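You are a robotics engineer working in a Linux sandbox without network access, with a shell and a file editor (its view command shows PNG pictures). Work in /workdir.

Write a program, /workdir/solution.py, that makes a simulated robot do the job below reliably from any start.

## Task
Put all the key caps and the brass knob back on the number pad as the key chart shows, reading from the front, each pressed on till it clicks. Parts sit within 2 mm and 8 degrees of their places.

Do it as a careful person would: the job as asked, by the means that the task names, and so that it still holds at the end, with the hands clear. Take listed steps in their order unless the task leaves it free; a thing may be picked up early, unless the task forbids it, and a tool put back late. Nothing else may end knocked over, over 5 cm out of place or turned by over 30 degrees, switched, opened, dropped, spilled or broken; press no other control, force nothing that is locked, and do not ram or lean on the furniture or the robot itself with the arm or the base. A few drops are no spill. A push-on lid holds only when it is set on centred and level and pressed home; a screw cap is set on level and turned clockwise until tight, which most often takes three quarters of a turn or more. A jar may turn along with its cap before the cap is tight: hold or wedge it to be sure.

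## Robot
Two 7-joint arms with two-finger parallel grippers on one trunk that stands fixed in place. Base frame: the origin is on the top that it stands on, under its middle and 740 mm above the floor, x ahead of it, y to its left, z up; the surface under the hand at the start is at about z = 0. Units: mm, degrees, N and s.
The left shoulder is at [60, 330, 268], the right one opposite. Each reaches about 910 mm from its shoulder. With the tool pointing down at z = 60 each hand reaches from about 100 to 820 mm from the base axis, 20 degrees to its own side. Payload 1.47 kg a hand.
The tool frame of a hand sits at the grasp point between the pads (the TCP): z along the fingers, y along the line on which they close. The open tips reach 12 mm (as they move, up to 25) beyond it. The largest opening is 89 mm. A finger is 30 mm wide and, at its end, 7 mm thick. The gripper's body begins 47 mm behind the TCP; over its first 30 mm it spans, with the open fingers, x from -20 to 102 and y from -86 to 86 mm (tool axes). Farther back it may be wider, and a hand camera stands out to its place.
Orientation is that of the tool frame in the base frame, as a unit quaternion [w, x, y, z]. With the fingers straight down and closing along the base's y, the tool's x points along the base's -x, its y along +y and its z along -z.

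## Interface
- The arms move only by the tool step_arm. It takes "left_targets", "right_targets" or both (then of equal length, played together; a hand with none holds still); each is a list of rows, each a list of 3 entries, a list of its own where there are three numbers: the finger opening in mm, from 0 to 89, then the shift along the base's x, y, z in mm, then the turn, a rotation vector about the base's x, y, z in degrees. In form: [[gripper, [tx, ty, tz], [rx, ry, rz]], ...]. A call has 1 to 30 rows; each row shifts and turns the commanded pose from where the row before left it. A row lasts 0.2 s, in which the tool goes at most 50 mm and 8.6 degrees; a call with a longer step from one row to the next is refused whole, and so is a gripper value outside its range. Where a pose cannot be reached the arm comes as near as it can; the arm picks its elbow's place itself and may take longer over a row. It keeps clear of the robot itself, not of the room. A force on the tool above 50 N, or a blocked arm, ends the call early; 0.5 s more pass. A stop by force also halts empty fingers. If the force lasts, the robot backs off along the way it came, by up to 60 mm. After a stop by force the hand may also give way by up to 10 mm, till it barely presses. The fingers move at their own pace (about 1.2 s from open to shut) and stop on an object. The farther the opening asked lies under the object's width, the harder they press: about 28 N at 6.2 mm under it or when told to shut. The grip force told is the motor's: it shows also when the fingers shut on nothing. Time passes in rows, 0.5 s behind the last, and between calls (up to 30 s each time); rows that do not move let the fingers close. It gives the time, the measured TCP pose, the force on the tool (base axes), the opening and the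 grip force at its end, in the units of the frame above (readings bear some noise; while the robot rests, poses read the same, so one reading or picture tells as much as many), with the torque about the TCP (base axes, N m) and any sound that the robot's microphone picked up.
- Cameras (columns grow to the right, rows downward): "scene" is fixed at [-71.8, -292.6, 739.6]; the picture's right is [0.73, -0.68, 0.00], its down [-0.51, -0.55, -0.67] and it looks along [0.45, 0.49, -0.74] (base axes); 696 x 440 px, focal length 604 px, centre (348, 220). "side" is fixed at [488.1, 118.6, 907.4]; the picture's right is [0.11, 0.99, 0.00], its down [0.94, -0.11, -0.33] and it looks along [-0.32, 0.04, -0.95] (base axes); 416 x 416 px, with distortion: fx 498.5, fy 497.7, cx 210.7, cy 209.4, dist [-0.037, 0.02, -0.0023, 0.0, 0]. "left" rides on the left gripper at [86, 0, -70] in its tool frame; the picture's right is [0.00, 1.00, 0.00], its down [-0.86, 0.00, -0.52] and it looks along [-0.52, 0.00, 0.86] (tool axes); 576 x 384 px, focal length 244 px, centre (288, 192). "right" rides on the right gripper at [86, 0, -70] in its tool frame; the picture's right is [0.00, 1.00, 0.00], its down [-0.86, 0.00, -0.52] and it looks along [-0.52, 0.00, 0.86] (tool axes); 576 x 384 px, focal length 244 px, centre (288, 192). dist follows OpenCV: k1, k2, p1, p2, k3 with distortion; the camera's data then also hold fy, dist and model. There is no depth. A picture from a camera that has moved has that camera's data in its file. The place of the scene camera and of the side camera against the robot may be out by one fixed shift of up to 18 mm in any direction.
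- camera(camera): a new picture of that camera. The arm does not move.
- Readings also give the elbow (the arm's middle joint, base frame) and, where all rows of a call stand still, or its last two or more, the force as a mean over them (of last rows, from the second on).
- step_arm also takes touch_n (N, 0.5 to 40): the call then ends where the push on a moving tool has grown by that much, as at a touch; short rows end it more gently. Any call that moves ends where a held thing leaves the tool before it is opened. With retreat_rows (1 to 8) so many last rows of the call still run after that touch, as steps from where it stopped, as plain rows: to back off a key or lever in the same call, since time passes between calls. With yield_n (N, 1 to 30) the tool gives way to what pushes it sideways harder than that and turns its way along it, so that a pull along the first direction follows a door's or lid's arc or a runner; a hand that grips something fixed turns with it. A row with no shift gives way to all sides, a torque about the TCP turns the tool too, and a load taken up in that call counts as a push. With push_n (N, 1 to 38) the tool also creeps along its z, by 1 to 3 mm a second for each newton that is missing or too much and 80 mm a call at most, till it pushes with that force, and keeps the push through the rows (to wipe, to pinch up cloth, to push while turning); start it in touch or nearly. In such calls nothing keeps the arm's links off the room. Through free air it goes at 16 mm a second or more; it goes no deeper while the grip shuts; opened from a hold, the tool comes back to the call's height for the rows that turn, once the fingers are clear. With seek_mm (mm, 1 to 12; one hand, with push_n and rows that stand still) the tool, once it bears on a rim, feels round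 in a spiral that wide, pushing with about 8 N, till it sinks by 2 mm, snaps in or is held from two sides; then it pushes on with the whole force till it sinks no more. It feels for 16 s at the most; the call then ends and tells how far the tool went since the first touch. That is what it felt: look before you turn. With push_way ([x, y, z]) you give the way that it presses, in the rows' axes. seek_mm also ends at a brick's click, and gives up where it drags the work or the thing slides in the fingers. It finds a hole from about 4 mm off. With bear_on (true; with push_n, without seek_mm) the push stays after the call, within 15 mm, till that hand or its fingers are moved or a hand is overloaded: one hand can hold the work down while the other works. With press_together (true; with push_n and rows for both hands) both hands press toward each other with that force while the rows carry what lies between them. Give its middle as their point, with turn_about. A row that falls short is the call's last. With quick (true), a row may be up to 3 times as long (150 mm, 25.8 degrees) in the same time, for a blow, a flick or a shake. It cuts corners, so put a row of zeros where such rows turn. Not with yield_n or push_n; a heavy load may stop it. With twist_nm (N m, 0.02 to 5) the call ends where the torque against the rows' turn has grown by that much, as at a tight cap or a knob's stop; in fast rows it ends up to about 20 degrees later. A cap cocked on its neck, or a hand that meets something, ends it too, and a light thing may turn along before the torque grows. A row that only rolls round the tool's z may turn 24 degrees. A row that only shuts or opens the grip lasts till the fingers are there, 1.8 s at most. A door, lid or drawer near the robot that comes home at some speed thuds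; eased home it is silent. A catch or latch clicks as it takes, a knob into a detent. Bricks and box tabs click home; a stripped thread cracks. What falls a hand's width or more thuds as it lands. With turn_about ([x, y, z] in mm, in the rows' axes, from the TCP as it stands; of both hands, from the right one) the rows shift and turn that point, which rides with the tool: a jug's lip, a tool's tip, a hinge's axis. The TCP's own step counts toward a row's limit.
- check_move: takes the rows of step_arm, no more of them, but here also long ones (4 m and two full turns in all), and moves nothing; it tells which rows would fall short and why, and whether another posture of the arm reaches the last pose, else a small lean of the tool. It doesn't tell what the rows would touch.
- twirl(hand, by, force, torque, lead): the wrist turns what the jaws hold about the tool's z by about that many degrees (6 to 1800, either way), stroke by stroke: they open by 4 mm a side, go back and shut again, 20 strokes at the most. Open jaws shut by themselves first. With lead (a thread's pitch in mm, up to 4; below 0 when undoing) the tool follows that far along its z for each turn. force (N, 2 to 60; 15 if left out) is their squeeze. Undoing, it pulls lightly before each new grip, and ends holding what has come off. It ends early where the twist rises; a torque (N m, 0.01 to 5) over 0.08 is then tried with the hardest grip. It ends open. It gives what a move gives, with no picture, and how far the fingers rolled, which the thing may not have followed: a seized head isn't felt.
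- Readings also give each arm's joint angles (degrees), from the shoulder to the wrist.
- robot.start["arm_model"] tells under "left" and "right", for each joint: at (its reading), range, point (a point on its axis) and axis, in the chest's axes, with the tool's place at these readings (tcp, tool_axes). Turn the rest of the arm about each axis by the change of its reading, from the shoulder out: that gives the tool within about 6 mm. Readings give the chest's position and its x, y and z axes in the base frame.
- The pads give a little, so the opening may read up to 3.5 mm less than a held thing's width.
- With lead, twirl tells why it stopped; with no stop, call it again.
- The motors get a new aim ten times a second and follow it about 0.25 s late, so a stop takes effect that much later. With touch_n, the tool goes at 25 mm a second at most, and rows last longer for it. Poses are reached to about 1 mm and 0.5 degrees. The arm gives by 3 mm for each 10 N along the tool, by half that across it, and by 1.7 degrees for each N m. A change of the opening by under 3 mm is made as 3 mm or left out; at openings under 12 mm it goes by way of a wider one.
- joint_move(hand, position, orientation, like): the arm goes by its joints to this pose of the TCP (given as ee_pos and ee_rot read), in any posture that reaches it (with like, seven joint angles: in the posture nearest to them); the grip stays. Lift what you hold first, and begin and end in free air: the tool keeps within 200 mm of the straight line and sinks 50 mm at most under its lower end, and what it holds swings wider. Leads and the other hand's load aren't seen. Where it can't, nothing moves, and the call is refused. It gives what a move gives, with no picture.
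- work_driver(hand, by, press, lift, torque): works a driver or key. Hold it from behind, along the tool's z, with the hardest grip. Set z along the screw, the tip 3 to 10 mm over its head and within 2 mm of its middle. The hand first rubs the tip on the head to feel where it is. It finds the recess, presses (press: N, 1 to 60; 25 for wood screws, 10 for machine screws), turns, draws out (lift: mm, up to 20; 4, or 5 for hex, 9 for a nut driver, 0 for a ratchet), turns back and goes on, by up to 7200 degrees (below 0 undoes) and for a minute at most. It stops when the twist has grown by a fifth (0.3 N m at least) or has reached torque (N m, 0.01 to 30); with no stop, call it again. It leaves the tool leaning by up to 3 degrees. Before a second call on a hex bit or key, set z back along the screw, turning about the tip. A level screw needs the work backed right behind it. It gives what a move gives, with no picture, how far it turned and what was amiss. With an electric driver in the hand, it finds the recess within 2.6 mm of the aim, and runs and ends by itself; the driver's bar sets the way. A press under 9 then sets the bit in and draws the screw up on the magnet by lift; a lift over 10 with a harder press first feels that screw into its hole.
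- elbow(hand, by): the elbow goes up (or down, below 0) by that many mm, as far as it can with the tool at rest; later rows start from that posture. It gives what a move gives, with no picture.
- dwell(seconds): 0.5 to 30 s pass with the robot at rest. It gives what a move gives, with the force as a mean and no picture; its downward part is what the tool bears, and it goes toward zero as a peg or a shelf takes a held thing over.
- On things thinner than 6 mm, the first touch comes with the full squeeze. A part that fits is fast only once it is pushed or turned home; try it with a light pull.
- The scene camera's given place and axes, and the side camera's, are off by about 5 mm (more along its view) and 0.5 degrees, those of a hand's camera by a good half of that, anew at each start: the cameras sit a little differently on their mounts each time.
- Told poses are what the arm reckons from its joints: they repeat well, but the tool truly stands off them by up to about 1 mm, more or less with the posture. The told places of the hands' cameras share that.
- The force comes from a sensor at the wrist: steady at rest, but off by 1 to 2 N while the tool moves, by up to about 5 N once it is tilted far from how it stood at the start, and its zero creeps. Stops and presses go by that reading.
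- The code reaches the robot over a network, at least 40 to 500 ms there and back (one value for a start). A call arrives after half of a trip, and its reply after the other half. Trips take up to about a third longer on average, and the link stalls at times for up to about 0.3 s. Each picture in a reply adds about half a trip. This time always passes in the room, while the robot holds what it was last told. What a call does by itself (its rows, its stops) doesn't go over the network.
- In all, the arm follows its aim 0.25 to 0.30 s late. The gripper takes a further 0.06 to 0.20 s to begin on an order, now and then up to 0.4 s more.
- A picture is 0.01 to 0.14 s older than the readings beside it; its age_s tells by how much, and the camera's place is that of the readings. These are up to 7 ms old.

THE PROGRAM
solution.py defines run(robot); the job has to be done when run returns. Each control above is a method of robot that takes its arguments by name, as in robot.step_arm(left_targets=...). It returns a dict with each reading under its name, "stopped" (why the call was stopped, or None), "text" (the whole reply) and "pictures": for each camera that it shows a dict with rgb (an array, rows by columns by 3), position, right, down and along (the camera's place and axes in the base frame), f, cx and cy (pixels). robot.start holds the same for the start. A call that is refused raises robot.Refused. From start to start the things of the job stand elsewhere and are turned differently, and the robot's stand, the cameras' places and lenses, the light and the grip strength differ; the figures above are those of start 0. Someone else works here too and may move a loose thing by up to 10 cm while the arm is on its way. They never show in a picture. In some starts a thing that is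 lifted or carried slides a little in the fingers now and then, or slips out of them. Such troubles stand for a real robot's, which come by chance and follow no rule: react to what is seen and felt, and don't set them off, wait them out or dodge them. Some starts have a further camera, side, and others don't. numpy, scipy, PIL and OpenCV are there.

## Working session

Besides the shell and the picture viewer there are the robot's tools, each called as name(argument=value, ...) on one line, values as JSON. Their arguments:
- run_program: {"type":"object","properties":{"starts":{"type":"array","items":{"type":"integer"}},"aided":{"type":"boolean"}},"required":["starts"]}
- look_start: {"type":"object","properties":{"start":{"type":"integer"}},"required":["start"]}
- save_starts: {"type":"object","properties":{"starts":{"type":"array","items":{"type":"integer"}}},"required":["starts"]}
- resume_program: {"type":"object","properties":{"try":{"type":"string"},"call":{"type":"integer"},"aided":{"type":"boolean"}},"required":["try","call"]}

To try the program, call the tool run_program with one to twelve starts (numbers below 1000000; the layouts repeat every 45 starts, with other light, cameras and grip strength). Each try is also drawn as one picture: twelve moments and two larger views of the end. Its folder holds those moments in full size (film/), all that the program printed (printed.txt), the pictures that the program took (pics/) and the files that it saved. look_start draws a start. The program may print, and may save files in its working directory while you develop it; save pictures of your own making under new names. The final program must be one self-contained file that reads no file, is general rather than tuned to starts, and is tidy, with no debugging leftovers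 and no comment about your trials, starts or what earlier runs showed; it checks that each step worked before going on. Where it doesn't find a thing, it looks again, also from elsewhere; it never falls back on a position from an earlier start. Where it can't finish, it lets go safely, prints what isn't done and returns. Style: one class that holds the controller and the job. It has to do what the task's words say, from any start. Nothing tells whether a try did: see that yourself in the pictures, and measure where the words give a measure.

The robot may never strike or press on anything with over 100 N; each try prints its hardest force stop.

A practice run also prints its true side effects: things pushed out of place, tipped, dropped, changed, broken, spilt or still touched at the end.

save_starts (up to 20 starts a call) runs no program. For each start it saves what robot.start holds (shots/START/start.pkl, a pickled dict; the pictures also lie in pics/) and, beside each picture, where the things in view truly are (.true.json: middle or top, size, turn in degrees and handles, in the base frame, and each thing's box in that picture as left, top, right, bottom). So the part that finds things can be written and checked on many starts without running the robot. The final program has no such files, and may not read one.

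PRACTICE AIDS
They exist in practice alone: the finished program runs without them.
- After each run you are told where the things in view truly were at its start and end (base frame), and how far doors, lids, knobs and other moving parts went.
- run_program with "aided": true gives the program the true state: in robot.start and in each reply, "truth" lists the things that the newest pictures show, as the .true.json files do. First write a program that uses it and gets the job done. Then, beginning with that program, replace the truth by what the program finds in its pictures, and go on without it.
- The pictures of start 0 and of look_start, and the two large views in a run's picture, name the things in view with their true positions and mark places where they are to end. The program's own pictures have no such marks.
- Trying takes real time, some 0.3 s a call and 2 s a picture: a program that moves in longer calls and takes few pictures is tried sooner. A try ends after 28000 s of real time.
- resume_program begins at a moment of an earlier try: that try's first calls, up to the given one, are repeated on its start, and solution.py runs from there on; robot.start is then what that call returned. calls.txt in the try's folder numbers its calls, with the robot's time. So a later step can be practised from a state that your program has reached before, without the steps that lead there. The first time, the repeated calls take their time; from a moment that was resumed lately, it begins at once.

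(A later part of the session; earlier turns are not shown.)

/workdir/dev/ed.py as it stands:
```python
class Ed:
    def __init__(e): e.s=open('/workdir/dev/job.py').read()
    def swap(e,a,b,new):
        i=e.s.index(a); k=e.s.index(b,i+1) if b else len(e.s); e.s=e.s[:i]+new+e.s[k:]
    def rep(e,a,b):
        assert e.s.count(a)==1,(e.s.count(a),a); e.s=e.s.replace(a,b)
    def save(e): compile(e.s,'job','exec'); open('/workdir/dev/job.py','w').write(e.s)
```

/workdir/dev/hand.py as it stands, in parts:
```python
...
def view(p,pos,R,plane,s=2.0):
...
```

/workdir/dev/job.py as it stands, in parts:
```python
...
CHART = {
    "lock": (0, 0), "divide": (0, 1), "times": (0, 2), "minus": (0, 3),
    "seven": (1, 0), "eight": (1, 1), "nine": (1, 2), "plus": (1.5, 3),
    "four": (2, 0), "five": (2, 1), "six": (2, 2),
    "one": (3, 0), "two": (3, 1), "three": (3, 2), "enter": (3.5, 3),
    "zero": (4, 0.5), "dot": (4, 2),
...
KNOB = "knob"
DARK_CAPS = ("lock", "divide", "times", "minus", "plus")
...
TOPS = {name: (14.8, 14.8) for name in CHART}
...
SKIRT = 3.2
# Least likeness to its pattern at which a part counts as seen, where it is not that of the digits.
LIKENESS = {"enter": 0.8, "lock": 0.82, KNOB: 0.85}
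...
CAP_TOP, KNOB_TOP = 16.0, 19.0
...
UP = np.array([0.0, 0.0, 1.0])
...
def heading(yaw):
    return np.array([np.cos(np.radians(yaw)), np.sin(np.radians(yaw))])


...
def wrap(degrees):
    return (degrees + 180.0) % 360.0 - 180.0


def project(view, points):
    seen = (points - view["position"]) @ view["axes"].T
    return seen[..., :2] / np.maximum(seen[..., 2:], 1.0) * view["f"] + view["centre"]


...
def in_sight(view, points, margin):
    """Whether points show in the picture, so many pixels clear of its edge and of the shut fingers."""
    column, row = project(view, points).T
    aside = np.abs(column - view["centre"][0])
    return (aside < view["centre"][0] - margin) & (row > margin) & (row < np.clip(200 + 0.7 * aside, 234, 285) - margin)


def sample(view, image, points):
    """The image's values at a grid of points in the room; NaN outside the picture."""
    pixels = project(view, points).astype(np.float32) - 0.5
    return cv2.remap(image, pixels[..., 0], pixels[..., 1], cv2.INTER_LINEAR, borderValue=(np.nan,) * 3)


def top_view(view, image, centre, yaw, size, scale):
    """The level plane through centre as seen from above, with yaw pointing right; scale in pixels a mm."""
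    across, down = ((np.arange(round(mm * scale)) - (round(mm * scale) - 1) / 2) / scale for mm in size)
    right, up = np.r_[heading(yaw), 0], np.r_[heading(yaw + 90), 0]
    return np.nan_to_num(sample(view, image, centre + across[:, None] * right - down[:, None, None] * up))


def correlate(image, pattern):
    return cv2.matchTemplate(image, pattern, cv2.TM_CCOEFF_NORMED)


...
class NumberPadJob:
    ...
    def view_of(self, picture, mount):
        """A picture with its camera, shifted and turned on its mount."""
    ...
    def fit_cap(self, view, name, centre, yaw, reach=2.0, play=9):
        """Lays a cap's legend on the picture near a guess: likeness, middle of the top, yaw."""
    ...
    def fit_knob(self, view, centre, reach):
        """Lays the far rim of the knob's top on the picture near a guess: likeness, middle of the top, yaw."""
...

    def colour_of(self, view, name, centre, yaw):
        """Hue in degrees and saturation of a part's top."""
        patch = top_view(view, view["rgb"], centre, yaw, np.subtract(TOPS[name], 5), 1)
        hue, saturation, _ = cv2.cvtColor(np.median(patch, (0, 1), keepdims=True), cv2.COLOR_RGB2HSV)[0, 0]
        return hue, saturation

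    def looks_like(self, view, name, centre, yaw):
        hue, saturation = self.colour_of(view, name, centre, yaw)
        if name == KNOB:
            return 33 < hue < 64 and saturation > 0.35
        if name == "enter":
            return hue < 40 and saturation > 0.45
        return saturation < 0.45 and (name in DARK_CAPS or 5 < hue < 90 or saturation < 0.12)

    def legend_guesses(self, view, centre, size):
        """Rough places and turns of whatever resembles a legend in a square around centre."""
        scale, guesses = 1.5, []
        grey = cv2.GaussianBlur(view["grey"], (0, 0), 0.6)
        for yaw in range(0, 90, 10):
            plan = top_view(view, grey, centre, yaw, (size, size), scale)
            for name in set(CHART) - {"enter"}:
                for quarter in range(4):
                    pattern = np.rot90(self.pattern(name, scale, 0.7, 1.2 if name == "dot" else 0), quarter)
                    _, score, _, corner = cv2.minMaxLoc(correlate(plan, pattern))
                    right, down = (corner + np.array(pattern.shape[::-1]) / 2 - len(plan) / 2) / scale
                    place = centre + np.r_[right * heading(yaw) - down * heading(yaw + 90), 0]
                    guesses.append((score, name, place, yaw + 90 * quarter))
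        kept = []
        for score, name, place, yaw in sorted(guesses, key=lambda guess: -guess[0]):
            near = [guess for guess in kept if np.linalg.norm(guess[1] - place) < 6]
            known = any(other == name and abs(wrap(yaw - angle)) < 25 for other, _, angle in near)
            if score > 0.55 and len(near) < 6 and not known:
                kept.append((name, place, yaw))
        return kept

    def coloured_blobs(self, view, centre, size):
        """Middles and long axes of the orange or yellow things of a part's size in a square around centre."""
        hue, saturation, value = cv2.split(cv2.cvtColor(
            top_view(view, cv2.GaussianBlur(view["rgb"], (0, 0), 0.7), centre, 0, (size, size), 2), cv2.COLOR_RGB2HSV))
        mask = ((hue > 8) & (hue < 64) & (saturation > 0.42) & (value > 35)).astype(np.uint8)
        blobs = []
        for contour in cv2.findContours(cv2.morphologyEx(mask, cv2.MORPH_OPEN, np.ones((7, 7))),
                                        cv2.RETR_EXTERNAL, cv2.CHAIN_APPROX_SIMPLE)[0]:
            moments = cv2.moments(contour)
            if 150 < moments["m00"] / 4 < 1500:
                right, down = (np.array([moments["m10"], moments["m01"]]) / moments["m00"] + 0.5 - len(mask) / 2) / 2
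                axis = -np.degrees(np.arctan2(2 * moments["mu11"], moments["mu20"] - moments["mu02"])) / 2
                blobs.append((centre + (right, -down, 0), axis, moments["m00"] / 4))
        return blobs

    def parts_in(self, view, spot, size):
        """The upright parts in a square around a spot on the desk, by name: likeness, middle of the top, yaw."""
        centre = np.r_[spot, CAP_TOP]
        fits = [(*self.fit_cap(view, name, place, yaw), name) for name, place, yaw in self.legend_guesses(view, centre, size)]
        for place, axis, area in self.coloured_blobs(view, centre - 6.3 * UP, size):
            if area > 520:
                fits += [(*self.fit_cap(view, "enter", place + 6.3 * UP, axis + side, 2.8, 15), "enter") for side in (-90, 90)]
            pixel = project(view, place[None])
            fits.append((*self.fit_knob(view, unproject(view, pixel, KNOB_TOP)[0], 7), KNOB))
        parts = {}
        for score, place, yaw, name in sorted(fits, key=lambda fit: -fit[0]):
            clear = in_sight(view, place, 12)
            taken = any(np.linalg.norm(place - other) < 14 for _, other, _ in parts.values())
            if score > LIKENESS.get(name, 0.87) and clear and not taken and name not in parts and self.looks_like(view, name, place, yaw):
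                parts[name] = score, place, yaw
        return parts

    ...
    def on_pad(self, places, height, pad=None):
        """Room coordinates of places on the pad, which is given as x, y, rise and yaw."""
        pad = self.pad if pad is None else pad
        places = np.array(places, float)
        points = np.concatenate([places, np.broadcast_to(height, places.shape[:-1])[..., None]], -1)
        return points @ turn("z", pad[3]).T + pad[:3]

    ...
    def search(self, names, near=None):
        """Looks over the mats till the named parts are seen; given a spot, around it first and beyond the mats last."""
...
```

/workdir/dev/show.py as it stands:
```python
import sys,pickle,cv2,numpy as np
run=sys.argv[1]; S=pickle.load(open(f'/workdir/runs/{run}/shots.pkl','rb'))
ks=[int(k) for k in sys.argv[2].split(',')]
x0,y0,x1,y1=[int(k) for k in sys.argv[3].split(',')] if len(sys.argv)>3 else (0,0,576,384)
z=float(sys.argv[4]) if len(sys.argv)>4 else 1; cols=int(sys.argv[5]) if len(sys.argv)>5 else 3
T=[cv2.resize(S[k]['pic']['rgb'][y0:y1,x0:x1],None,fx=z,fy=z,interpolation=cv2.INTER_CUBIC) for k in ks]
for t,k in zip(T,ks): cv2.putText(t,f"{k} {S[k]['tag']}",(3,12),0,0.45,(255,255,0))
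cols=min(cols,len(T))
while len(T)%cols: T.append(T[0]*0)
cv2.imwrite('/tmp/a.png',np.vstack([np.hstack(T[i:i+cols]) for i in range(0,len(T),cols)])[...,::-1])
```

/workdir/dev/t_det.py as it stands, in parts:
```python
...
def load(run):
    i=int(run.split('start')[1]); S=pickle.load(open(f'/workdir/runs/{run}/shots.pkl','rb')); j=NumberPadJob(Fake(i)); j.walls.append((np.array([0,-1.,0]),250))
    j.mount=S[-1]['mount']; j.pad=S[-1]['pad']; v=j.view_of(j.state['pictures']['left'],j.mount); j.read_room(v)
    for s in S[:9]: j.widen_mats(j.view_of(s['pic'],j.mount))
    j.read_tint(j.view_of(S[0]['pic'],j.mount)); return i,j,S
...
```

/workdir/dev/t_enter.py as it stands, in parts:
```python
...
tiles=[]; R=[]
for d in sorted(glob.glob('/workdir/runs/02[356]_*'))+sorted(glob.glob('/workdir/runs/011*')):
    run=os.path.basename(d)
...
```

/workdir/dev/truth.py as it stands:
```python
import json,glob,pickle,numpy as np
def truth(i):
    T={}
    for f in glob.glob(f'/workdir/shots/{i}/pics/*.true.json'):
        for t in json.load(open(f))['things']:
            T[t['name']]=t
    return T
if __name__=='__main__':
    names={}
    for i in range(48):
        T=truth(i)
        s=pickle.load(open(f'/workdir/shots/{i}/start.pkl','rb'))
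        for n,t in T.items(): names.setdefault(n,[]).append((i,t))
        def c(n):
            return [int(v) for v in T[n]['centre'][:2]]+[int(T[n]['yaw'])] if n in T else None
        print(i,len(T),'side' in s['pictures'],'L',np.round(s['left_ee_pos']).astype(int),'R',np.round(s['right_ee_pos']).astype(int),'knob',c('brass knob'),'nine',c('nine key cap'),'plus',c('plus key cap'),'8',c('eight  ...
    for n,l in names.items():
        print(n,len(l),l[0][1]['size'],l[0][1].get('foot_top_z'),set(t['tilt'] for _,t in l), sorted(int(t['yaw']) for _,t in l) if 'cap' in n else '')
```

```bash
cd /workdir/dev; sed -i "/unused local/d" lint.py; python - <<'E'
from t_det import *
for run,ks in(('027_start35',(10,13)),('027_start55',(10,11))):
    i,j,S=load(run); T=truth(i%45); t=T['three key cap']; c=np.r_[t['centre'][:2],16]
    for k in ks:
        v=j.view_of(S[k]['pic'],j.mount); p=np.array(S[k]['pic']['position']); a=np.array(S[k]['pic']['along']); spot=p[:2]+58*a[:2]/np.linalg.norm(a[:2])
        print(run,k,project(v,c).round(),j.fit_cap(v,'three',c,t['yaw'])[0],j.colour_of(v,'three',c,t['yaw']),[(n,y,round(float(j.fit_cap(v,n,p,y)[0]),2)) for n,p,y in j.legend_guesses(v,np.r_[spot,16],250) if np.linalg.norm(p-c)<10],t['yaw'])
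E
python show.py 027_start35 10,13,17,18 0,0,576,384 1.3 2
```

```text
027_start35 10 [339.  -9.] 0.38723114 (np.float32(0.0), np.float32(0.0)) [('eight', 160, 0.07), ('eight', 250, 0.06), ('times', 70, 0.0), ('times', 350, 0.0), ('times', 30, 0.67), ('lock', 310, 0.67)] -104.0
027_start35 13 [252. 154.] 0.98382026 (np.float32(31.544111), np.float32(0.14587201)) [('dot', 70, 0.53), ('lock', 180, 0.7)] -104.0
027_start55 10 [357. -12.] 0.3956254 (np.float32(0.0), np.float32(0.0)) [('lock', 310, 0.68)] -106.0
027_start55 11 [262. 149.] 0.98150724 (np.float32(32.068367), np.float32(0.14951007)) [] -106.0
```

View /tmp/a.png

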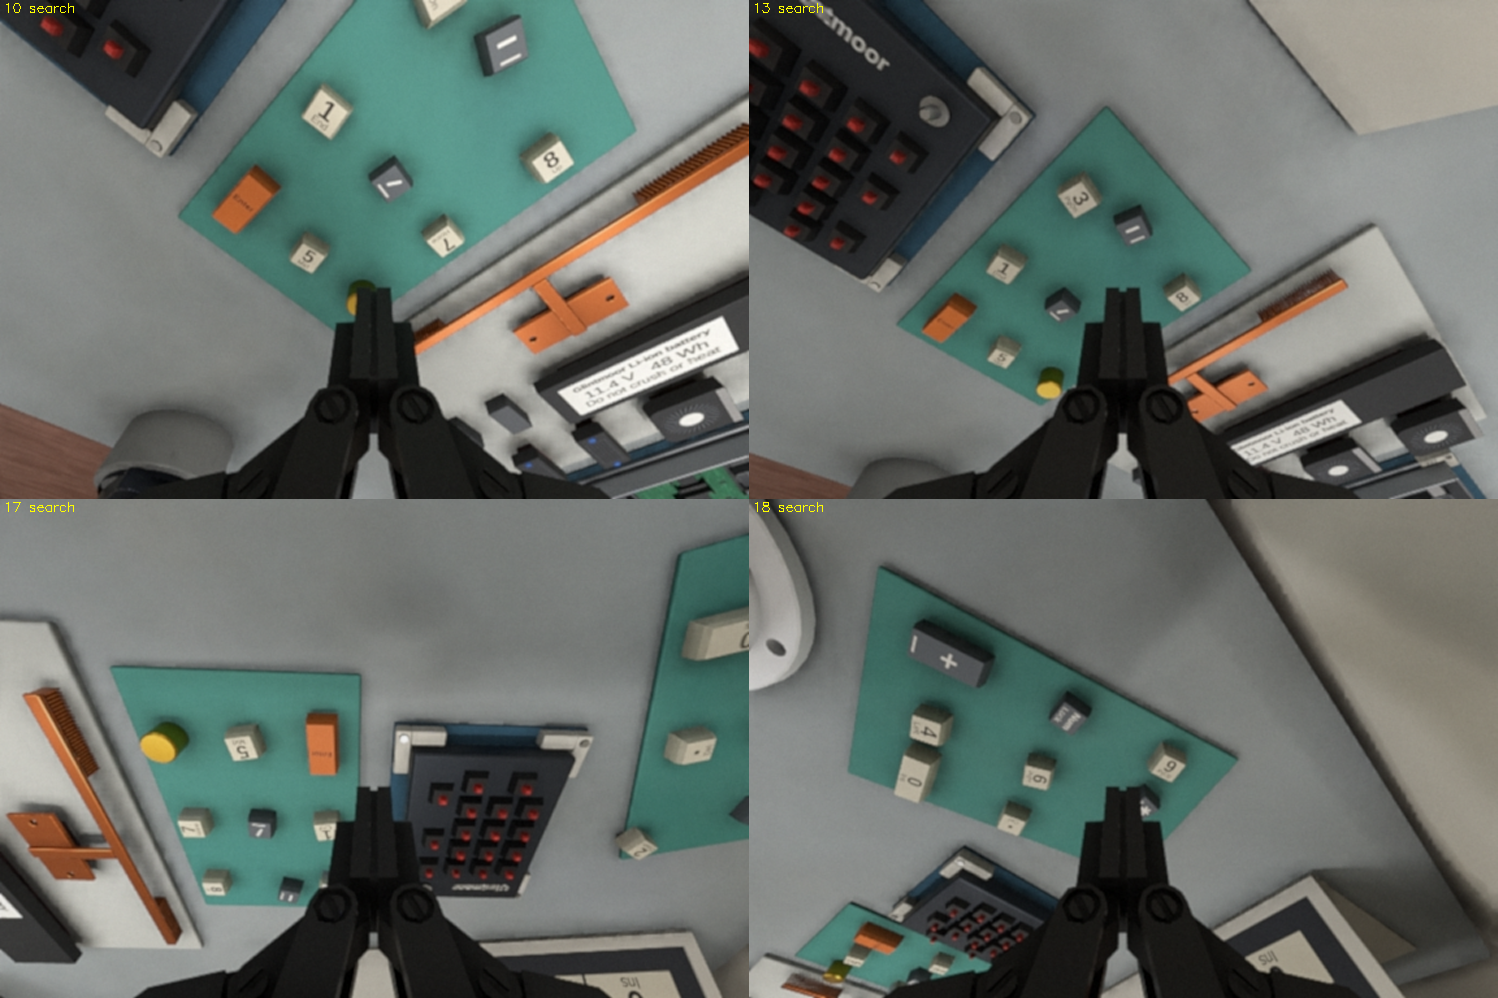

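```bash
cd /workdir/dev; cat > t_col.py <<'E'
from t_det import *
import glob,os
np.set_printoptions(suppress=True,precision=2,linewidth=220)
for d in sorted(glob.glob('/workdir/runs/026_*'))+sorted(glob.glob('/workdir/runs/025_*'))+sorted(glob.glob('/workdir/runs/011*'))+sorted(glob.glob('/workdir/runs/010*')):
    run=os.path.basename(d); i,j,S=load(run); T=truth(i%45); C={'l':[],'s':[],'d':[],'k':[],'p':[]}
    for s in S[:13]:
        v=j.view_of(s['pic'],j.mount); ref=np.percentile(v['grey'][:200],70)
        for n,t in T.items():
            n=n.split()[0]; c=np.r_[t['centre'][:2],16]
            if n in('brass','enter') or not in_sight(v,c,30): continue
            m=np.median(top_view(v,v['rgb'],c,t['yaw'],(13,13),1),(0,1)); C['d' if n in DARK_CAPS else 'l'].append([(m[0]-m[2])/m.mean(),(m[1]-m[2])/m.mean(),m.mean()/ref])
            for q in range(4):
                h=np.r_[heading(t['yaw']+90*q),0.13]; p=c+h*8.2-7*UP; u=v['position']-p
                if n not in DARK_CAPS and u@h/np.linalg.norm(u)>0.35: m=sample(v,cv2.blur(v['rgb'],(3,3)),p[None,None])[0,0]; C['s'].append([(m[0]-m[2])/m.mean(),(m[1]-m[2])/m.mean(),m.mean()/ref])
        for key,pl,z in [('k',(-105,y),0) for y in range(-120,60,20)]+[('p',(x,y),19) for x in(-52,52) for y in(-35,35)]:
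            p=j.on_pad(pl,z)
            if in_sight(v,p,20): m=sample(v,cv2.blur(v['rgb'],(3,3)),p[None,None])[0,0]; C[key].append([(m[0]-m[2])/m.mean(),(m[1]-m[2])/m.mean(),m.mean()/ref])
    print(run[:3],i,*[k+str((100*np.percentile(c,[3,97],axis=0).T.ravel()).astype(int).tolist()).replace(',','') for k,c in C.items() if c])
E
python t_col.py
```

```text
026 14 l[10 18 4 11 113 172] s[12 24 8 18 51 113] d[-11 2 -9 3 58 96] k[-39 0 -1 9 57 113] p[-13 0 -10 0 28 57]
026 46 l[12 20 6 13 111 180] s[12 24 10 18 53 123] d[-7 2 -5 3 67 98] k[-1 0 -1 0 84 127] p[-14 -1 -10 0 28 64]
026 5 l[7 20 5 12 110 189] s[9 19 8 18 46 100] d[-9 4 -6 2 58 101] k[0 2 0 1 94 125] p[-12 2 -10 0 27 65]
026 51 l[14 20 7 12 113 179] s[11 21 12 20 51 105] d[-6 1 -5 0 62 98] k[-1 0 -1 0 89 132] p[-14 0 -13 -1 26 60]
026 53 l[11 19 5 12 111 173] s[11 20 8 17 51 104] d[-8 2 -6 0 62 99] k[-1 2 -1 1 82 121] p[-15 0 -11 -2 28 60]
026 54 l[9 20 6 11 116 169] s[12 23 10 18 47 108] d[-10 3 -7 1 64 98] k[-7 0 -1 0 94 123] p[-14 -3 -12 -5 30 58]
026 55 l[13 19 7 12 113 175] s[13 25 12 19 54 111] d[-6 4 -6 4 66 99] k[1 3 0 2 91 120] p[-13 5 -9 2 28 65]
026 57 l[14 20 7 12 127 187] s[10 20 9 16 53 117] d[-9 0 -6 1 62 97] k[0 2 0 1 94 123] p[-14 -5 -10 -4 27 65]
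026 60 l[11 19 5 12 115 197] s[10 21 11 18 54 114] d[-11 1 -8 1 56 95] k[0 2 0 1 94 137] p[-13 4 -11 0 28 61]
026 61 l[11 18 4 10 113 178] s[10 19 10 16 51 104] d[-13 1 -8 1 56 99] k[-1 2 -1 1 89 126] p[-13 0 -10 0 27 73]
025 14 l[11 18 4 11 114 172] s[12 23 9 18 52 115] d[-11 2 -9 4 60 95] k[-37 1 -1 9 71 115] p[-13 -3 -11 -2 29 58]
025 2 l[13 19 7 11 119 172] s[7 19 8 18 47 93] d[-6 0 -5 0 63 88] k[-2 0 -1 0 85 110] p[-15 -1 -12 -2 26 59]
025 20 l[2 19 0 11 117 176] s[12 23 10 18 55 109] d[-8 2 -5 1 60 97] k[0 2 0 1 93 117] p[-11 1 -9 0 31 72]
025 35 l[12 18 7 11 100 164] s[10 20 10 18 46 95] d[-5 4 -3 2 52 100] k[0 1 0 1 82 109] p[-12 0 -10 -1 25 61]
025 5 l[10 19 6 12 113 194] s[9 20 10 18 49 102] d[-8 4 -5 3 56 103] k[0 2 0 2 95 124] p[-12 2 -10 0 26 67]
025 7 l[12 19 6 12 114 182] s[9 22 8 18 54 103] d[-8 1 -6 1 60 100] k[0 2 0 1 87 116] p[-13 0 -10 -2 29 57]
011 11 l[9 18 6 10 112 168] s[10 24 10 18 50 98] d[-9 2 -6 1 64 102] k[-1 1 -1 0 92 128] p[-14 1 -10 0 28 65]
011 20 l[2 19 0 11 117 168] s[12 23 11 17 50 108] d[-7 0 -4 2 61 98] k[0 2 0 2 93 115] p[-12 1 -9 0 31 65]
011 22 l[11 21 5 13 112 189] s[8 19 10 18 53 99] d[-9 2 -7 2 57 100] k[-40 0 -1 11 43 134] p[-14 1 -11 0 24 61]
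011 35 l[12 19 7 12 105 167] s[9 20 10 18 45 95] d[-9 3 -3 3 57 101] k[0 1 0 1 84 118] p[-12 2 -10 0 26 60]
011 4 l[11 17 6 11 111 175] s[13 22 10 17 57 119] d[-4 4 -2 2 63 97] k[0 2 0 1 90 121] p[-10 6 -9 1 28 62]
010 13 l[6 22 2 14 95 183] s[13 24 12 22 37 94] d[-13 5 -3 3 55 100] k[0 2 0 1 92 124] p[-10 3 -9 0 24 61]
010 3 l[11 20 6 13 97 195] s[11 23 11 18 47 92] d[-17 1 -12 1 51 108] k[0 2 0 2 95 146] p[-13 1 -11 0 24 58]
010 30 l[3 17 3 10 119 174] s[12 22 10 17 56 112] d[-9 1 -5 1 55 102] k[0 2 0 1 86 119] p[-12 0 -10 -1 29 58]
```

```bash
cd /workdir/dev; python - <<'E'
from ed import Ed
e=Ed()
e.rep('''# Least likeness''','''# A part's colour: lowest and highest hue in degrees, lowest and highest saturation.
COLOURS = {name: (0, 360, 0, 0.22) if name in DARK_CAPS else (12, 80, 0.055, 0.32) for name in CHART}
COLOURS.update({"enter": (8, 36, 0.45, 1), KNOB: (34, 66, 0.38, 1)})
# Least likeness''')
e.rep("def correlate(image",'''def has_colour(rgb, name):
    """Which pixels have the colour of a part."""
    low_hue, high_hue, palest, deepest = COLOURS[name]
    return cv2.inRange(cv2.cvtColor(rgb, cv2.COLOR_RGB2HSV), (low_hue, palest, 12.0), (high_hue, deepest, 999.0)) > 0


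def correlate(image''')
e.swap("    def colour_of","    def legend_guesses",'''    def looks_like(self, view, name, centre, yaw):
        patch = top_view(view, view["rgb"], centre, yaw, np.subtract(TOPS[name], 3), 1)
        return has_colour(np.median(patch, (0, 1), keepdims=True), name).all()

''')
e.swap("    def legend_guesses","        kept = []",'''    def legend_guesses(self, view, centre, size):
        """Rough places and turns of whatever resembles a legend in a square around centre."""
        scale, guesses = 1.5, []
        rgb = cv2.GaussianBlur(view["rgb"], (0, 0), 0.6)
        for yaw in range(0, 90, 10):
            plan = top_view(view, rgb, centre, yaw, (size, size), scale)
            colours, plan = cv2.blur(plan, (15, 15)), plan.mean(2)
            for name in set(CHART) - {"enter"}:
                likely = has_colour(colours, name)
                for quarter in range(4):
                    pattern = np.rot90(self.pattern(name, scale, 0.7, 1.2 if name == "dot" else 0), quarter)
                    scores, (top, left) = correlate(plan, pattern), np.array(pattern.shape) // 2
                    scores *= likely[top:top + scores.shape[0], left:left + scores.shape[1]]
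                    _, score, _, corner = cv2.minMaxLoc(scores)
                    right, down = (corner + np.array(pattern.shape[::-1]) / 2 - len(plan) / 2) / scale
                    place = centre + np.r_[right * heading(yaw) - down * heading(yaw + 90), 0]
                    guesses.append((score, name, place, yaw + 90 * quarter))
''')
e.swap("    def coloured_blobs","        blobs = []",'''    def blobs(self, view, name, centre, size):
        """Middles and long axes of the things of a part's colour and about its size in a square around centre."""
        plan = top_view(view, cv2.GaussianBlur(view["rgb"], (0, 0), 0.7), centre, 0, (size, size), 2)
        mask = has_colour(plan, name).astype(np.uint8)
''')
e.rep('''            if 150 < moments["m00"] / 4 < 1500:''','''            if 0.45 < moments["m00"] / 4 / np.prod(TOPS[name]) < 3:''')
e.rep('''(right, -down, 0), axis, moments["m00"] / 4))''','''(right, -down, 0), axis))''')
e.swap("        for place, axis, area in self.coloured_blobs","        parts = {}",'''        for place, axis in self.blobs(view, "enter", centre - 6.3 * UP, size):
            fits += [(*self.fit_cap(view, "enter", place + 6.3 * UP, axis + side, 2.8, 15), "enter") for side in (-90, 90)]
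        for place, _ in self.blobs(view, KNOB, np.r_[spot, KNOB_TOP], size):
            fits.append((*self.fit_knob(view, place, 7), KNOB))
''')
e.save()
E
cat > t_recall.py <<'E'
from t_det import *
import glob,os
N=0;miss=[];bad=[];sc={};t0=time.time();np_=0
for d in sum([sorted(glob.glob('/workdir/runs/'+a+'*')) for a in sys.argv[1:]],[]):
    run=os.path.basename(d); i,j,S=load(run); T=truth(i%45); T={('knob' if 'knob' in n else n.split()[0]):t for n,t in T.items()}
    for k,s in list(enumerate(S))[9:20]:
        if s['tag'].startswith(('grasp','pick')): break
        v=j.view_of(s['pic'],j.mount); c=np.array(s['pic']['position']); a=np.array(s['pic']['along']); spot=c[:2]+58*a[:2]/np.linalg.norm(a[:2])
        f=j.parts_in(v,spot,250); np_+=1
        for n,t in T.items():
            p=np.r_[t['centre'][:2],16]; ok=n in f and np.linalg.norm(f[n][1][:2]-p[:2])<4 and(n=='knob' or abs(wrap(f[n][2]-t['yaw']))<12)
            if in_sight(v,p,30) and np.linalg.norm(p[:2]-spot)<110:
                N+=1
                if not ok: miss.append((run[:3],i,k,n,*project(v,p).astype(int).tolist()))
                else: sc.setdefault(n,[]).append(f[n][0])
            if n in f and not ok: bad.append((run[:3],i,k,n,int(f[n][0]*100),*project(v,f[n][1]).astype(int).tolist(),int(np.linalg.norm(f[n][1]-p))))
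        for n in('zero','dot'):
            if n in f and (min(np.linalg.norm(f[n][1][:2]-t['centre'][:2]) for t in T.values())<12 or max(cv2.pointPolygonTest(m,tuple(f[n][1][:2]),True) for m in j.mats)<-8): bad.append((run[:3],i,k,n,int(f[n][0]*100),*project(v,f[n][1]).astype(int).tolist()))
print(N,'miss',miss); print('bad',bad); print({n:int(min(s)*100) for n,s in sc.items()},(time.time()-t0)/np_)
E
python lint.py; python t_recall.py 026 027
```

```text
undefined attrs set() unused {'get_ready', 'refit_all'}
undefined set() unused {'NumberPadJob', 'SKIRT', 'yaw_of', 'PITCH'}
lines 1095 long [662, 671, 752, 761, 912, 927, 934, 958, 986, 995]
339 miss [('026', 5, 11, 'seven', 386, 140)]
bad [('026', 51, 11, 'minus', 90, 454, 20, 3), ('026', 55, 11, 'minus', 88, 443, 20, 3), ('027', 35, 11, 'nine', 88, 261, 208, 157), ('027', 35, 16, 'lock', 84, 468, 109, 447), ('027', 35, 18, 'eight', 88, 124, 216, 362), ('027', 55, 12, 'eight', 88, 427, 177, 172), ('027', 55, 17, 'lock', 82, 264, 103, 472)]
{'plus': 91, 'four': 94, 'six': 94, 'lock': 91, 'times': 97, 'nine': 95, 'knob': 98, 'divide': 97, 'five': 94, 'one': 94, 'enter': 87, 'minus': 97, 'eight': 96, 'three': 95, 'two': 94, 'seven': 94} 1.8076092834714093
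```

```bash
cd /workdir/dev; python - <<'E'
from ed import Ed
e=Ed()
e.swap("# Least likeness","\n# The caps' legends",'''# Least likeness to its pattern at which a part counts as seen.
LIKENESS = {name: 0.89 for name in CHART}
LIKENESS.update({"enter": 0.8, "lock": 0.85, KNOB: 0.87})
''')
e.s=e.s.replace("LIKENESS.get(name, 0.87) - 0.15","LIKENESS[name] - 0.17").replace("LIKENESS.get(name, 0.87) - 0.1 ","LIKENESS[name] - 0.12 ").replace("LIKENESS.get(name, 0.87)","LIKENESS[name]")
e.rep("in_sight(view, place, 12)","in_sight(view, place, 22)")
e.save()
E
python lint.py; cd ..; rm -rf runs/027_start2 runs/027_start5
```

```text
undefined attrs set() unused {'refit_all', 'get_ready'}
undefined set() unused {'NumberPadJob', 'yaw_of', 'SKIRT', 'PITCH'}
lines 1096 long [663, 672, 753, 762, 913, 928, 935, 959, 987, 996]
```

run_program(starts=[2,5,35,57], aided=true)

```text
start 2: the program crashed; ended at 897 s after 635 calls; force stops 0; side effects: np nine is still touched; picture: runs/028_start2/film.png
truly, at the start (base frame, mm): brass knob middle [234.0, 212.0, 12.0], turned 96.0 degrees; lock key cap middle [210.0, 642.0, 10.0], turned -85.0 degrees; divide key cap middle [295.0, 264.0, 10.0], turned -90.0 degrees; times key cap middle [285.0, 614.0, 10.0], turned -75.0 degrees; minus key cap middle [361.0, 271.0, 10.0], turned -79.0 degrees; seven key cap middle [300.0, 218.0, 10.0], turned -174.0 degrees; eight key cap middle [365.0, 225.0, 10.0], turned 6.0 degrees; nine key cap middle [285.0, 681.0, 10.0], turned 154.0 degrees; plus key cap middle [146.0, 625.0, 10.0], turned -75.0 degrees; four key cap middle [158.0, 581.0, 10.0], turned -69.0 degrees; five key cap middle [229.0, 257.0, 10.0], turned -74.0 degrees; six key cap middle [233.0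, 611.0, 10.0], turned -123.0 degrees; one key cap middle [290.0, 310.0, 10.0], turned -76.0 degrees; two key cap middle [297.0, 569.0, 10.0], turned -83.0 degrees; three key cap middle [356.0, 317.0, 10.0], turned -96.0 degrees; enter key cap middle [225.0, 303.0, 10.0], turned -84.0 degrees
truly, at the end (base frame, mm): brass knob middle [336.0, 387.0, 30.0], turned 161.0 degrees; lock key cap middle [303.0, 441.0, 31.0], turned -84.0 degrees; divide key cap middle [305.0, 422.0, 31.0], turned -84.0 degrees; times key cap middle [307.0, 403.0, 31.0], turned -82.0 degrees; minus key cap middle [309.0, 384.0, 31.0], turned -84.0 degrees; seven key cap middle [285.0, 439.0, 31.0], turned -84.0 degrees; eight key cap middle [286.0, 420.0, 31.0], turned -84.0 degrees; nine key cap middle [272.0, 373.0, 56.0], turned -84.0 degrees; plus key cap middle [281.0, 381.0, 31.0], turned -83.0 degrees; four key cap middle [266.0, 437.0, 31.0], turned -84.0 degrees; five key cap middle [268.0, 418.0, 31.0], turned -85.0 degrees; six key cap middle [270.0, 399.0, 31.0], turned -84.0 degrees; one key cap middle [247.0, 435.0, 31.0], turned -84.0 degrees; two key cap middle [249.0, 416.0, 31.0], turned -85.0 degrees; three key cap middle [251.0, 397.0, 31.0], turned -84.0 degrees; enter key cap middle [243.0, 378.0, 31.0], turned -82.0 degrees
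[34] calib [ -0.1   -0.9    1.37   0.03  -0.21  -0.01 268.6  409.26   6.07] [0.14 0.24 0.54 0.34] 0.33 [17, 16, 17, 17, 17, 17, 17, 17]
found 18
min room 16 calls 635 t 896.4
Traceback (most recent call last):
  File "solution.py", line 8, in run
    j.get_ready(); print('found',len(j.loose)); j.refit_all(); print('not done',[n for n in ORDER if n not in j.seated])
                                                ~~~~~~~~~~~^^
  File "/workdir/dev/job.py", line 1093, in refit_all
    if name in self.seated or not self.refit(name, may_move_it=lap > 0):
                                  ~~~~~~~~~~^^^^^^^^^^^^^^^^^^^^^^^^^^^
  File "/workdir/dev/job.py", line 1065, in refit
    self.set_on(name, grip, held)
    ~~~~~~~~~~~^^^^^^^^^^^^^^^^^^
  File "/workdir/dev/job.py", line 1012, in set_on
    pad = self.measure_pad(view)
  File "/workdir/dev/job.py", line 780, in measure_pad
    shaded = any(np.linalg.norm(SEATS[other] - seat) < 31 for other in self.seated)
  File "/workdir/dev/job.py", line 780, in <genexpr>
    shaded = any(np.linalg.norm(SEATS[other] - seat) < 31 for other in self.seated)
                                ~~~~~^^^^^^^
KeyError: 'knob'

start 5: the program ran to its end; ended at 965 s after 633 calls; force stops 0; side effects: none; picture: runs/028_start5/film.png
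truly, at the start (base frame, mm): brass knob middle [264.0, -14.0, 12.0], turned 94.0 degrees; lock key cap middle [244.0, 384.0, 10.0], turned -83.0 degrees; divide key cap middle [327.0, 37.0, 10.0], turned -92.0 degrees; times key cap middle [321.0, 360.0, 10.0], turned -73.0 degrees; minus key cap middle [393.0, 42.0, 10.0], turned -81.0 degrees; seven key cap middle [330.0, -9.0, 10.0], turned -176.0 degrees; eight key cap middle [396.0, -4.0, 10.0], turned 4.0 degrees; nine key cap middle [308.0, 404.0, 10.0], turned 17.0 degrees; plus key cap middle [181.0, 365.0, 10.0], turned -73.0 degrees; four key cap middle [195.0, 321.0, 10.0], turned -67.0 degrees; five key cap middle [269.0, 39.0, 10.0], turned 131.0 degrees; six key cap middle [258.0, 340.0, 10.0], turned -61.0 degrees; one key cap middle [323.0, 83.0, 10.0], turned -78.0 degrees; two key cap middle [319.0, 297.0, 10.0], turned -155.0 degrees; three key cap middle [389.0, 88.0, 10.0], turned -98.0 degrees; enter key cap middle [247.0, 82.0, 10.0], turned 59.0 degrees
truly, at the end (base frame, mm): brass knob middle [371.0, 158.0, 30.0], turned 128.0 degrees; lock key cap middle [340.0, 213.0, 31.0], turned -87.0 degrees; divide key cap middle [342.0, 194.0, 31.0], turned -86.0 degrees; times key cap middle [343.0, 175.0, 31.0], turned -87.0 degrees; minus key cap middle [344.0, 156.0, 31.0], turned -86.0 degrees; seven key cap middle [321.0, 212.0, 31.0], turned -83.0 degrees; eight key cap middle [323.0, 193.0, 31.0], turned -87.0 degrees; nine key cap middle [324.0, 174.0, 31.0], turned -84.0 degrees; plus key cap middle [181.0, 365.0, 10.0], turned -73.0 degrees; four key cap middle [302.0, 211.0, 31.0], turned -86.0 degrees; five key cap middle [304.0, 192.0, 31.0], turned -86.0 degrees; six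 key cap middle [305.0, 173.0, 31.0], turned -87.0 degrees; one key cap middle [283.0, 209.0, 31.0], turned -89.0 degrees; two key cap middle [285.0, 190.0, 31.0], turned -83.0 degrees; three key cap middle [286.0, 171.0, 31.0], turned -86.0 degrees; enter key cap middle [278.0, 152.0, 31.0], turned -86.0 degrees
[32] calib [  0.04   0.82   1.44  -0.1   -0.1   -0.01 303.9  182.77   4.07] [0.24 0.14 0.44 0.14] 0.28 [17, 16, 17, 17, 17, 17, 17, 17]
found 18
[85] times: the arm was stopped on its way
not done ['plus']
min room 24 calls 633 t 965.0

start 35: the program ran to its end; ended at 1097 s after 737 calls; force stops 0; side effects: none; picture: runs/028_start35/film.png
truly, at the start (base frame, mm): brass knob middle [262.0, 4.0, 12.0], turned 88.0 degrees; lock key cap middle [242.0, 404.0, 10.0], turned -85.0 degrees; divide key cap middle [329.0, 48.0, 10.0], turned -98.0 degrees; times key cap middle [319.0, 389.0, 10.0], turned -96.0 degrees; minus key cap middle [405.0, 57.0, 10.0], turned -20.0 degrees; seven key cap middle [328.0, 2.0, 10.0], turned 178.0 degrees; eight key cap middle [394.0, 0.0, 10.0], turned -2.0 degrees; nine key cap middle [306.0, 422.0, 10.0], turned 15.0 degrees; plus key cap middle [178.0, 387.0, 10.0], turned -75.0 degrees; four key cap middle [190.0, 343.0, 10.0], turned -69.0 degrees; five key cap middle [263.0, 50.0, 10.0], turned -82.0 degrees; six key cap middle [254.0, 360.0, 10.0], turned -63.0 degrees; one key cap middle [331.0, 94.0, 10.0], turned -84.0 degrees; two key cap middle [350.0, 320.0, 10.0], turned -123.0 degrees; three key cap middle [397.0, 92.0, 10.0], turned -104.0 degrees; enter key cap middle [265.0, 96.0, 10.0], turned -92.0 degrees
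truly, at the end (base frame, mm): brass knob middle [387.0, 164.0, 30.0], turned 145.0 degrees; lock key cap middle [362.0, 222.0, 31.0], turned -93.0 degrees; divide key cap middle [361.0, 203.0, 31.0], turned -92.0 degrees; times key cap middle [361.0, 184.0, 31.0], turned -92.0 degrees; minus key cap middle [360.0, 165.0, 31.0], turned -92.0 degrees; seven key cap middle [343.0, 222.0, 31.0], turned -92.0 degrees; eight key cap middle [342.0, 203.0, 31.0], turned -93.0 degrees; nine key cap middle [341.0, 184.0, 31.0], turned -92.0 degrees; plus key cap middle [178.0, 387.0, 10.0], turned -75.0 degrees; four key cap middle [324.0, 223.0, 31.0], turned -93.0 degrees; five key cap middle [323.0, 204.0, 31.0], turned -93.0 degrees; six key cap middle [322.0, 185.0, 31.0], turned -93.0 degrees; one key cap middle [305.0, 224.0, 31.0], turned -92.0 degrees; two key cap middle [304.0, 205.0, 31.0], turned -92.0 degrees; three key cap middle [303.0, 186.0, 31.0], turned -98.0 degrees; enter key cap middle [293.0, 167.0, 31.0], turned -92.0 degrees
[32] calib [ -0.98  -1.46   2.91   0.05  -0.1    0.   322.36 195.17  -2.12] [0.14 0.24 0.14 0.14] 0.33 [17, 16, 17, 17, 17, 17, 17, 17]
found 18
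[84] times: nothing was felt below the fingers
[634] plus: it is no longer where it was seen
[643] plus: it is no longer where it was seen
[652] plus: it is no longer where it was seen
[661] plus: it is no longer where it was seen
[670] plus: it is no longer where it was seen
[679] plus: it is no longer where it was seen
[688] plus: it is no longer where it was seen
[697] plus: it is no longer where it was seen
[706] plus: it is no longer where it was seen
[715] plus: it is no longer where it was seen
[724] plus: it is no longer where it was seen
[733] plus: it is no longer where it was seen
not done ['plus']
min room 27 calls 737 t 1097.3

start 57: the program ran to its end; ended at 949 s after 699 calls; force stops 0; side effects: none; picture: runs/028_start57/film.png
truly, at the start (base frame, mm): brass knob middle [236.0, 59.0, 12.0], turned 93.0 degrees; lock key cap middle [250.0, 456.0, 10.0], turned -89.0 degrees; divide key cap middle [300.0, 109.0, 10.0], turned -93.0 degrees; times key cap middle [324.0, 423.0, 10.0], turned -79.0 degrees; minus key cap middle [366.0, 112.0, 10.0], turned -82.0 degrees; seven key cap middle [291.0, 48.0, 10.0], turned -30.0 degrees; eight key cap middle [368.0, 66.0, 10.0], turned 3.0 degrees; nine key cap middle [318.0, 459.0, 10.0], turned 81.0 degrees; plus key cap middle [186.0, 443.0, 10.0], turned -79.0 degrees; four key cap middle [194.0, 398.0, 10.0], turned -73.0 degrees; five key cap middle [234.0, 105.0, 10.0], turned -77.0 degrees; six key cap middle [259.0, 410.0, 10.0], turned -67.0 degrees; one key cap middle [297.0, 155.0, 10.0], turned -79.0 degrees; two key cap middle [333.0, 378.0, 10.0], turned -87.0 degrees; three key cap middle [363.0, 158.0, 10.0], turned -99.0 degrees; enter key cap middle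 [232.0, 151.0, 10.0], turned -87.0 degrees
truly, at the end (base frame, mm): brass knob middle [347.0, 229.0, 30.0], turned 125.0 degrees; lock key cap middle [317.0, 285.0, 31.0], turned -87.0 degrees; divide key cap middle [318.0, 266.0, 31.0], turned -87.0 degrees; times key cap middle [319.0, 247.0, 31.0], turned -86.0 degrees; minus key cap middle [320.0, 228.0, 31.0], turned -87.0 degrees; seven key cap middle [298.0, 284.0, 31.0], turned -88.0 degrees; eight key cap middle [299.0, 265.0, 31.0], turned -85.0 degrees; nine key cap middle [300.0, 246.0, 31.0], turned -87.0 degrees; plus key cap middle [291.0, 227.0, 31.0], turned -88.0 degrees; four key cap middle [279.0, 283.0, 31.0], turned -87.0 degrees; five key cap middle [280.0, 264.0, 31.0], turned -89.0 degrees; six key cap middle [281.0, 245.0, 31.0], turned -87.0 degrees; one key cap middle [260.0, 282.0, 31.0], turned -89.0 degrees; two key cap middle [261.0, 263.0, 31.0], turned -87.0 degrees; three key cap middle [262.0, 244.0, 31.0], turned -87.0 degrees; enter key cap middle [253.0, 225.0, 31.0], turned -88.0 degrees
[33] calib [ -1.29   0.72   0.88  -0.07  -0.02  -0.03 280.19 254.88   2.65] [0.34 0.54 0.34 0.24] 0.29 [17, 16, 17, 17, 17, 17, 17, 17]
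found 18
[533] enter: it is no longer where it was seen
[571] enter: it has shifted in the fingers
[582] enter: it is no longer where it was seen
not done []
min room 15 calls 699 t 948.4
```

```bash
cd /workdir; cat > dev/brief.py <<'E'
import sys,re
out=[]
for l in open(f'/workdir/runs/{sys.argv[1]}/log.txt'):
    m=re.search(r'(\d+) (step_|joint|PICTURE|REFUSED)',l)
    if m: n=m.group(1); l=l[:m.start()]
    l=re.sub(r'np.\w+\(([^)]*)\)',r'\1',l)
    l=re.sub(r'\s+',' ',l.strip()).replace('[ ','[').replace(' ]',']').replace('. ',' ').replace('.]',']').replace(', ',',')
    if not l or l.startswith(('pad','press')) and len(sys.argv)<3: continue
    if ' grip ' in l: out.append(f'\n#{n}')
    l=re.sub(r'^top.* depth (\S+).*',r'd\1',l); l=re.sub(r'sits \w+','sits',l)
    out.append(l.replace('sunk ','s').replace('held ','h').replace(' grip','').replace('0.','.').replace(' [','['))
print(' '.join(out))
E
python dev/brief.py 028_start57 | cut -c1-260; python dev/brief.py 028_start5 | cut -c1-260;  python dev/brief.py 028_start35 | grep "three\|plus\|knob" | head -8; grep -h "PICTURE.*\(enter\)" runs/028_start57/log.txt | tr '\n' ' '; grep -h "PICTURE.*\(plus\)" runs/028_start35/log.txt | head -3
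```

```text
calib[-1.29 .72 .88 -.07 -.02 -.03 28.19 254.88 2.65][.34 .54 .34 .24] .29[17,16,17,17,17,17,17,17] 
#45 lock (270,0,0) 2.57 d7.32 h.89[.8 -.2] h.91[-.7 -0] s[.3 .6 -2.8] 56.5 sits .93[.3 .4] .0 
#90 divide (0,0,0) .54 d7.52 h.95[.4 .2] h.95[.5 .1] s[.2 -.1 -.4] 58.7 h.95[.2 -.2] sits .97[.1 .5] .5 
#120 times (90,0,0) .92 d7.02 h.94[.4 -.5] h.93[1.1 .1] s[.4 .1 1.9] 62.6 h.96[0 .1] sits .96[-.2 -.1] .5 
#152 minus (90,0,0) .21 d7.02 h.96[0 .1] h.94[.3 .1] s[.3 -.1 2.9] 62.5 h.95[-.1 0] sits .97[.2 .1] .2 
#183 four (180,0,0) 1.36 d7.42 h.9[.6 -.4] h.94[-.8 -0] s[.6 -.1 -3.1] 56.1 sits .95[.1 -.2] -.1 
#213 five (90,0,0) .15 d7.02 h.95[.3 -.2] h.95[.2 -0] s[.5 .4 3] 62.6 h.92[0 .3] sits .92[-.4 .2] -2.5 
#243 six (180,0,0) .17 d6.72 h.92[.7 -.3] h.94[-.4 -.2] s[.4 -.2 -1.5] 58.4 sits .95[.3 -.2] -.2 
#272 zero None 4.0 
#272 dot (270,0,0) .31 d6.62 h.95[.3 -.5] h.91[-.5 -.3] s[.5 -.1 -3.4] 56.6 sits .92[-0 -.3] -1.7 
#300 seven (90,0,0) .26 d7.42 h.93[-.2 -.7] h.9[.8 0] s[.5 0 3.4] 62.6 h.9[-.4 .1] sits .94[-.1 -.2] -.3 
#332 eight (0,0,0) .35 d6.72 h.93[.2 -.4] h.93[-.8 .2] s[.4 -.1 2.8] 62.7 h.93[.8 0] sits .94[.2 .5] 1.2 
#363 nine (90,0,0) 1.23 d6.92 h.89[.4 -0] h.9[.5 -.1] s[.2 .2 3.3] 63.0 h.92[.3 -.2] sits .94[0 .2] -.3 
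#406 one (90,0,0) .55 d7.12 h.91[.2 -.6] h.92[-.2 0] s[.9 .3 3.3] 62.8 h.93[.5 0] sits .91[-.5 -.1] -1.6 
#434 two (90,0,0) .69 d6.92 h.93[.2 -.8] h.93[-.3 .2] s[.7 .2 2.9] 62.6 h.93[0 .2] sits .95[.1 -.2] .1 
#463 three (90,0,0) .52 d7.42 h.94[.3 -0] h.91[-.1 .2] s[.7 .2 3.6] 62.8 h.93[.3 -0] sits .94[.1 -.2] -.3 
#493 plus (90,0,0) 1.72 d7.72 h.91[.1 -.1] h.93[-.3 .4] s[.7 .2 4] 62.9 h.95[0 -.1] sits .97[-.1 -.2] -.8 
#529 enter (90,0,0) .53 enter: it is no longer where it was seen 
#536 enter (270,0,0) 1.15 d6.82 h.81[-.1 -.6] h.67[2.6 -.3] s[.4 .3 -.2] 62.4 h.62[.6 0] enter: it has shifted in the fingers 
#579 enter (180,0,0) .62 enter: it is no longer where it was seen 
#585 enter (90,0,0) 1.17 d6.52 h.83[-.5 -.1] h.84[.5 -.1] s[.4 -.1 2.4] 62.5 h.79[-.2 .1] sits .9[-.3 -.3] -1.4 
#613 knob (330,0,0) .25 d9.94 h.99[-.6 -.1] h.99[.2 0] s[.5 -0 -7.4] 53.3 sits .99[-.4 .2] 0 
#645 zero None 4.0 
#645 zero (180,7,-20) 1.13 d7.44 
#667 zero (180,0,0) .33 d7.32 h.95[-0 -.4] h.96[-.3 .3] s[.4 -.1 3.3] 62.6 h.97[0 -.1] sits .95[0 -.4] -.5
calib[.04 .82 1.44 -.1 -.1 -.01 303.9 182.77 4.07][.24 .14 .44 .14] .28[17,16,17,17,17,17,17,17] 
#42 lock None 4.0 
#42 divide (0,0,0) .16 d7.32 h.97[.3 -.3] h.95[1.4 0] s[-.4 .2 -4.6] 56.0 sits .98[-0 .1] -.2 
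#69 times (0,0,0) .6 d7.02 h.95[.4 .3] times: the arm was stopped on its way 
#92 times (90,0,0) 2.37 d6.72 h.96[.1 -1] h.93[.2 .2] s[.6 .4 2.7] 62.5 h.95[-.1 -.4] sits .96[-.2 -.4] -1.0 
#145 minus (90,0,0) .32 d6.92 h.97[.3 .3] h.91[-.2 -.2] s[.2 .3 3.1] 62.6 h.96[-.1 -.1] sits .97[.2 .2] -.5 
#175 four (270,0,0) 2.34 d7.12 h.94[.2 -.1] h.96[.3 .3] s[.5 -.1 -3.2] 56.2 sits .94[-.1 .1] -.1 
#204 five (0,0,0) .22 d7.22 h.94[.1 -.8] h.93[.3 -.3] s[-.3 .3 -.8] 58.4 h.91[.1 .6] sits .95[.3 .5] .2 
#233 six (0,0,0) .31 d7.12 h.96[-0 .2] h.94[-.3 -.1] s[0 .3 -1.4] 57.9 sits .94[.3 .3] -1.8 
#263 zero (0,0,0) .76 d7.32 h.94[.8 -.5] h.95[-.5 -.1] s[0 .4 -2.6] 56.6 sits .98[.1 .2] -1.7 
#292 dot (180,0,0) .2 d7.12 h.9[.3 -0] h.9[-1 -.2] s[.5 .2 -1.2] 58.2 h.91[.7 .2] sits .92[.2 -.6] -1.5 
#320 seven (90,0,0) .37 d7.22 h.95[.3 .2] h.93[-.1 -.1] s[.4 -.1 3.1] 62.3 h.95[-0 .5] sits .93[-.8 .2] 2.4 
#351 eight (0,0,0) .5 d6.62 h.96[-.2 -0] h.95[-0 -.3] s[.1 -.2 2.6] 62.5 h.92[-.1 .2] sits .96[-.1 .4] -.9 
#382 nine (0,0,0) 1.69 d7.32 h.94[.3 .4] h.92[3.5 -.2] s[.3 .2 -.6] 62.4 h.93[-0 .4] sits .93[-.1 .6] 1.3 
#416 one (180,0,0) .63 d6.92 h.95[-.1 -.6] h.96[.5 -0] s[0 -.1 3] 62.5 h.95[-.2 -.2] sits .94[-0 -.3] -2.2 
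#458 two (180,0,0) .12 d7.02 h.94[-.6 0] h.95[.5 -.2] s[-.4 -0 3.1] 62.6 h.95[-.1 -.5] sits .93[.3 -.3] 3.2 
#486 three (90,0,0) .29 d6.72 h.93[.4 -.1] h.92[-0 -.2] s[.2 0 2.7] 62.5 h.93[-.3 .5] sits .94[-.3 -.1] -.4 
#516 plus None 4.0 
#516 enter (90,0,0) .54 d6.82 h.81[.2 -.8] h.83[-.1 -.1] s[.2 -.1 2.7] 62.4 h.86[-.4 .3] sits .91[-.5 -.1] .2 
#545 knob (330,0,0) .36 d1.14 h.99[-.2 .6] h.99[-0 .1] s[-.2 -.1 -7] 53.3 sits .99[.1 -.1] 0 
#576 lock None 4.0 
#576 lock (180,7,-10) .96 d6.5 
#601 lock (180,0,0) .14 d7.32 h.89[.2 .1] h.9[2.9 -.1] s[.1 -.2 .3] 62.5 h.89[.4 .1] sits .94[.1 -.1] -.4 
#630 plus None 4.0 
#630 plus None inf 
#630 plus None 4.0 
#630 plus None inf 
#630 plus None 4.0 
#630 plus None inf
#431 three (0,0,0) .49 d7.12 h.93[0 -.6] h.94[-.2 .3] s[-.1 .2 3] 62.3 h.94[-.1 -.2] sits .91[-.2 0] -6.4 
#459 plus None 4.0 
#488 knob (300,0,0) .33 d9.54 h.99[-.9 0] h.99[-.1 -.1] s[-0 .2 -7.3] 53.6 sits .99[-.9 .4] 0 
#628 plus None 4.0 
#628 plus (90,-7,30) 2.93 plus: it is no longer where it was seen 
#639 plus None 4.0 
#639 plus (90,-7,30) 3.88 plus: it is no longer where it was seen 
#648 plus None 4.0 
533 PICTURE 86 grasp enter 539 PICTURE 88 grasp enter 546 PICTURE 89 set_on enter 567 PICTURE 90 set_on enter 571 PICTURE 91 lower_onto_stem enter 582 PICTURE 92 grasp enter 588 PICTURE 94 grasp enter 595 PICTURE 95 set_on enter 602 PICTURE 96 set_on enter 606 PICTURE 97 lower_onto_stem enter 610 PICTURE 98 set_on enter 634 PICTURE 103 grasp plus
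643 PICTURE 105 grasp plus
652 PICTURE 107 grasp plus
```

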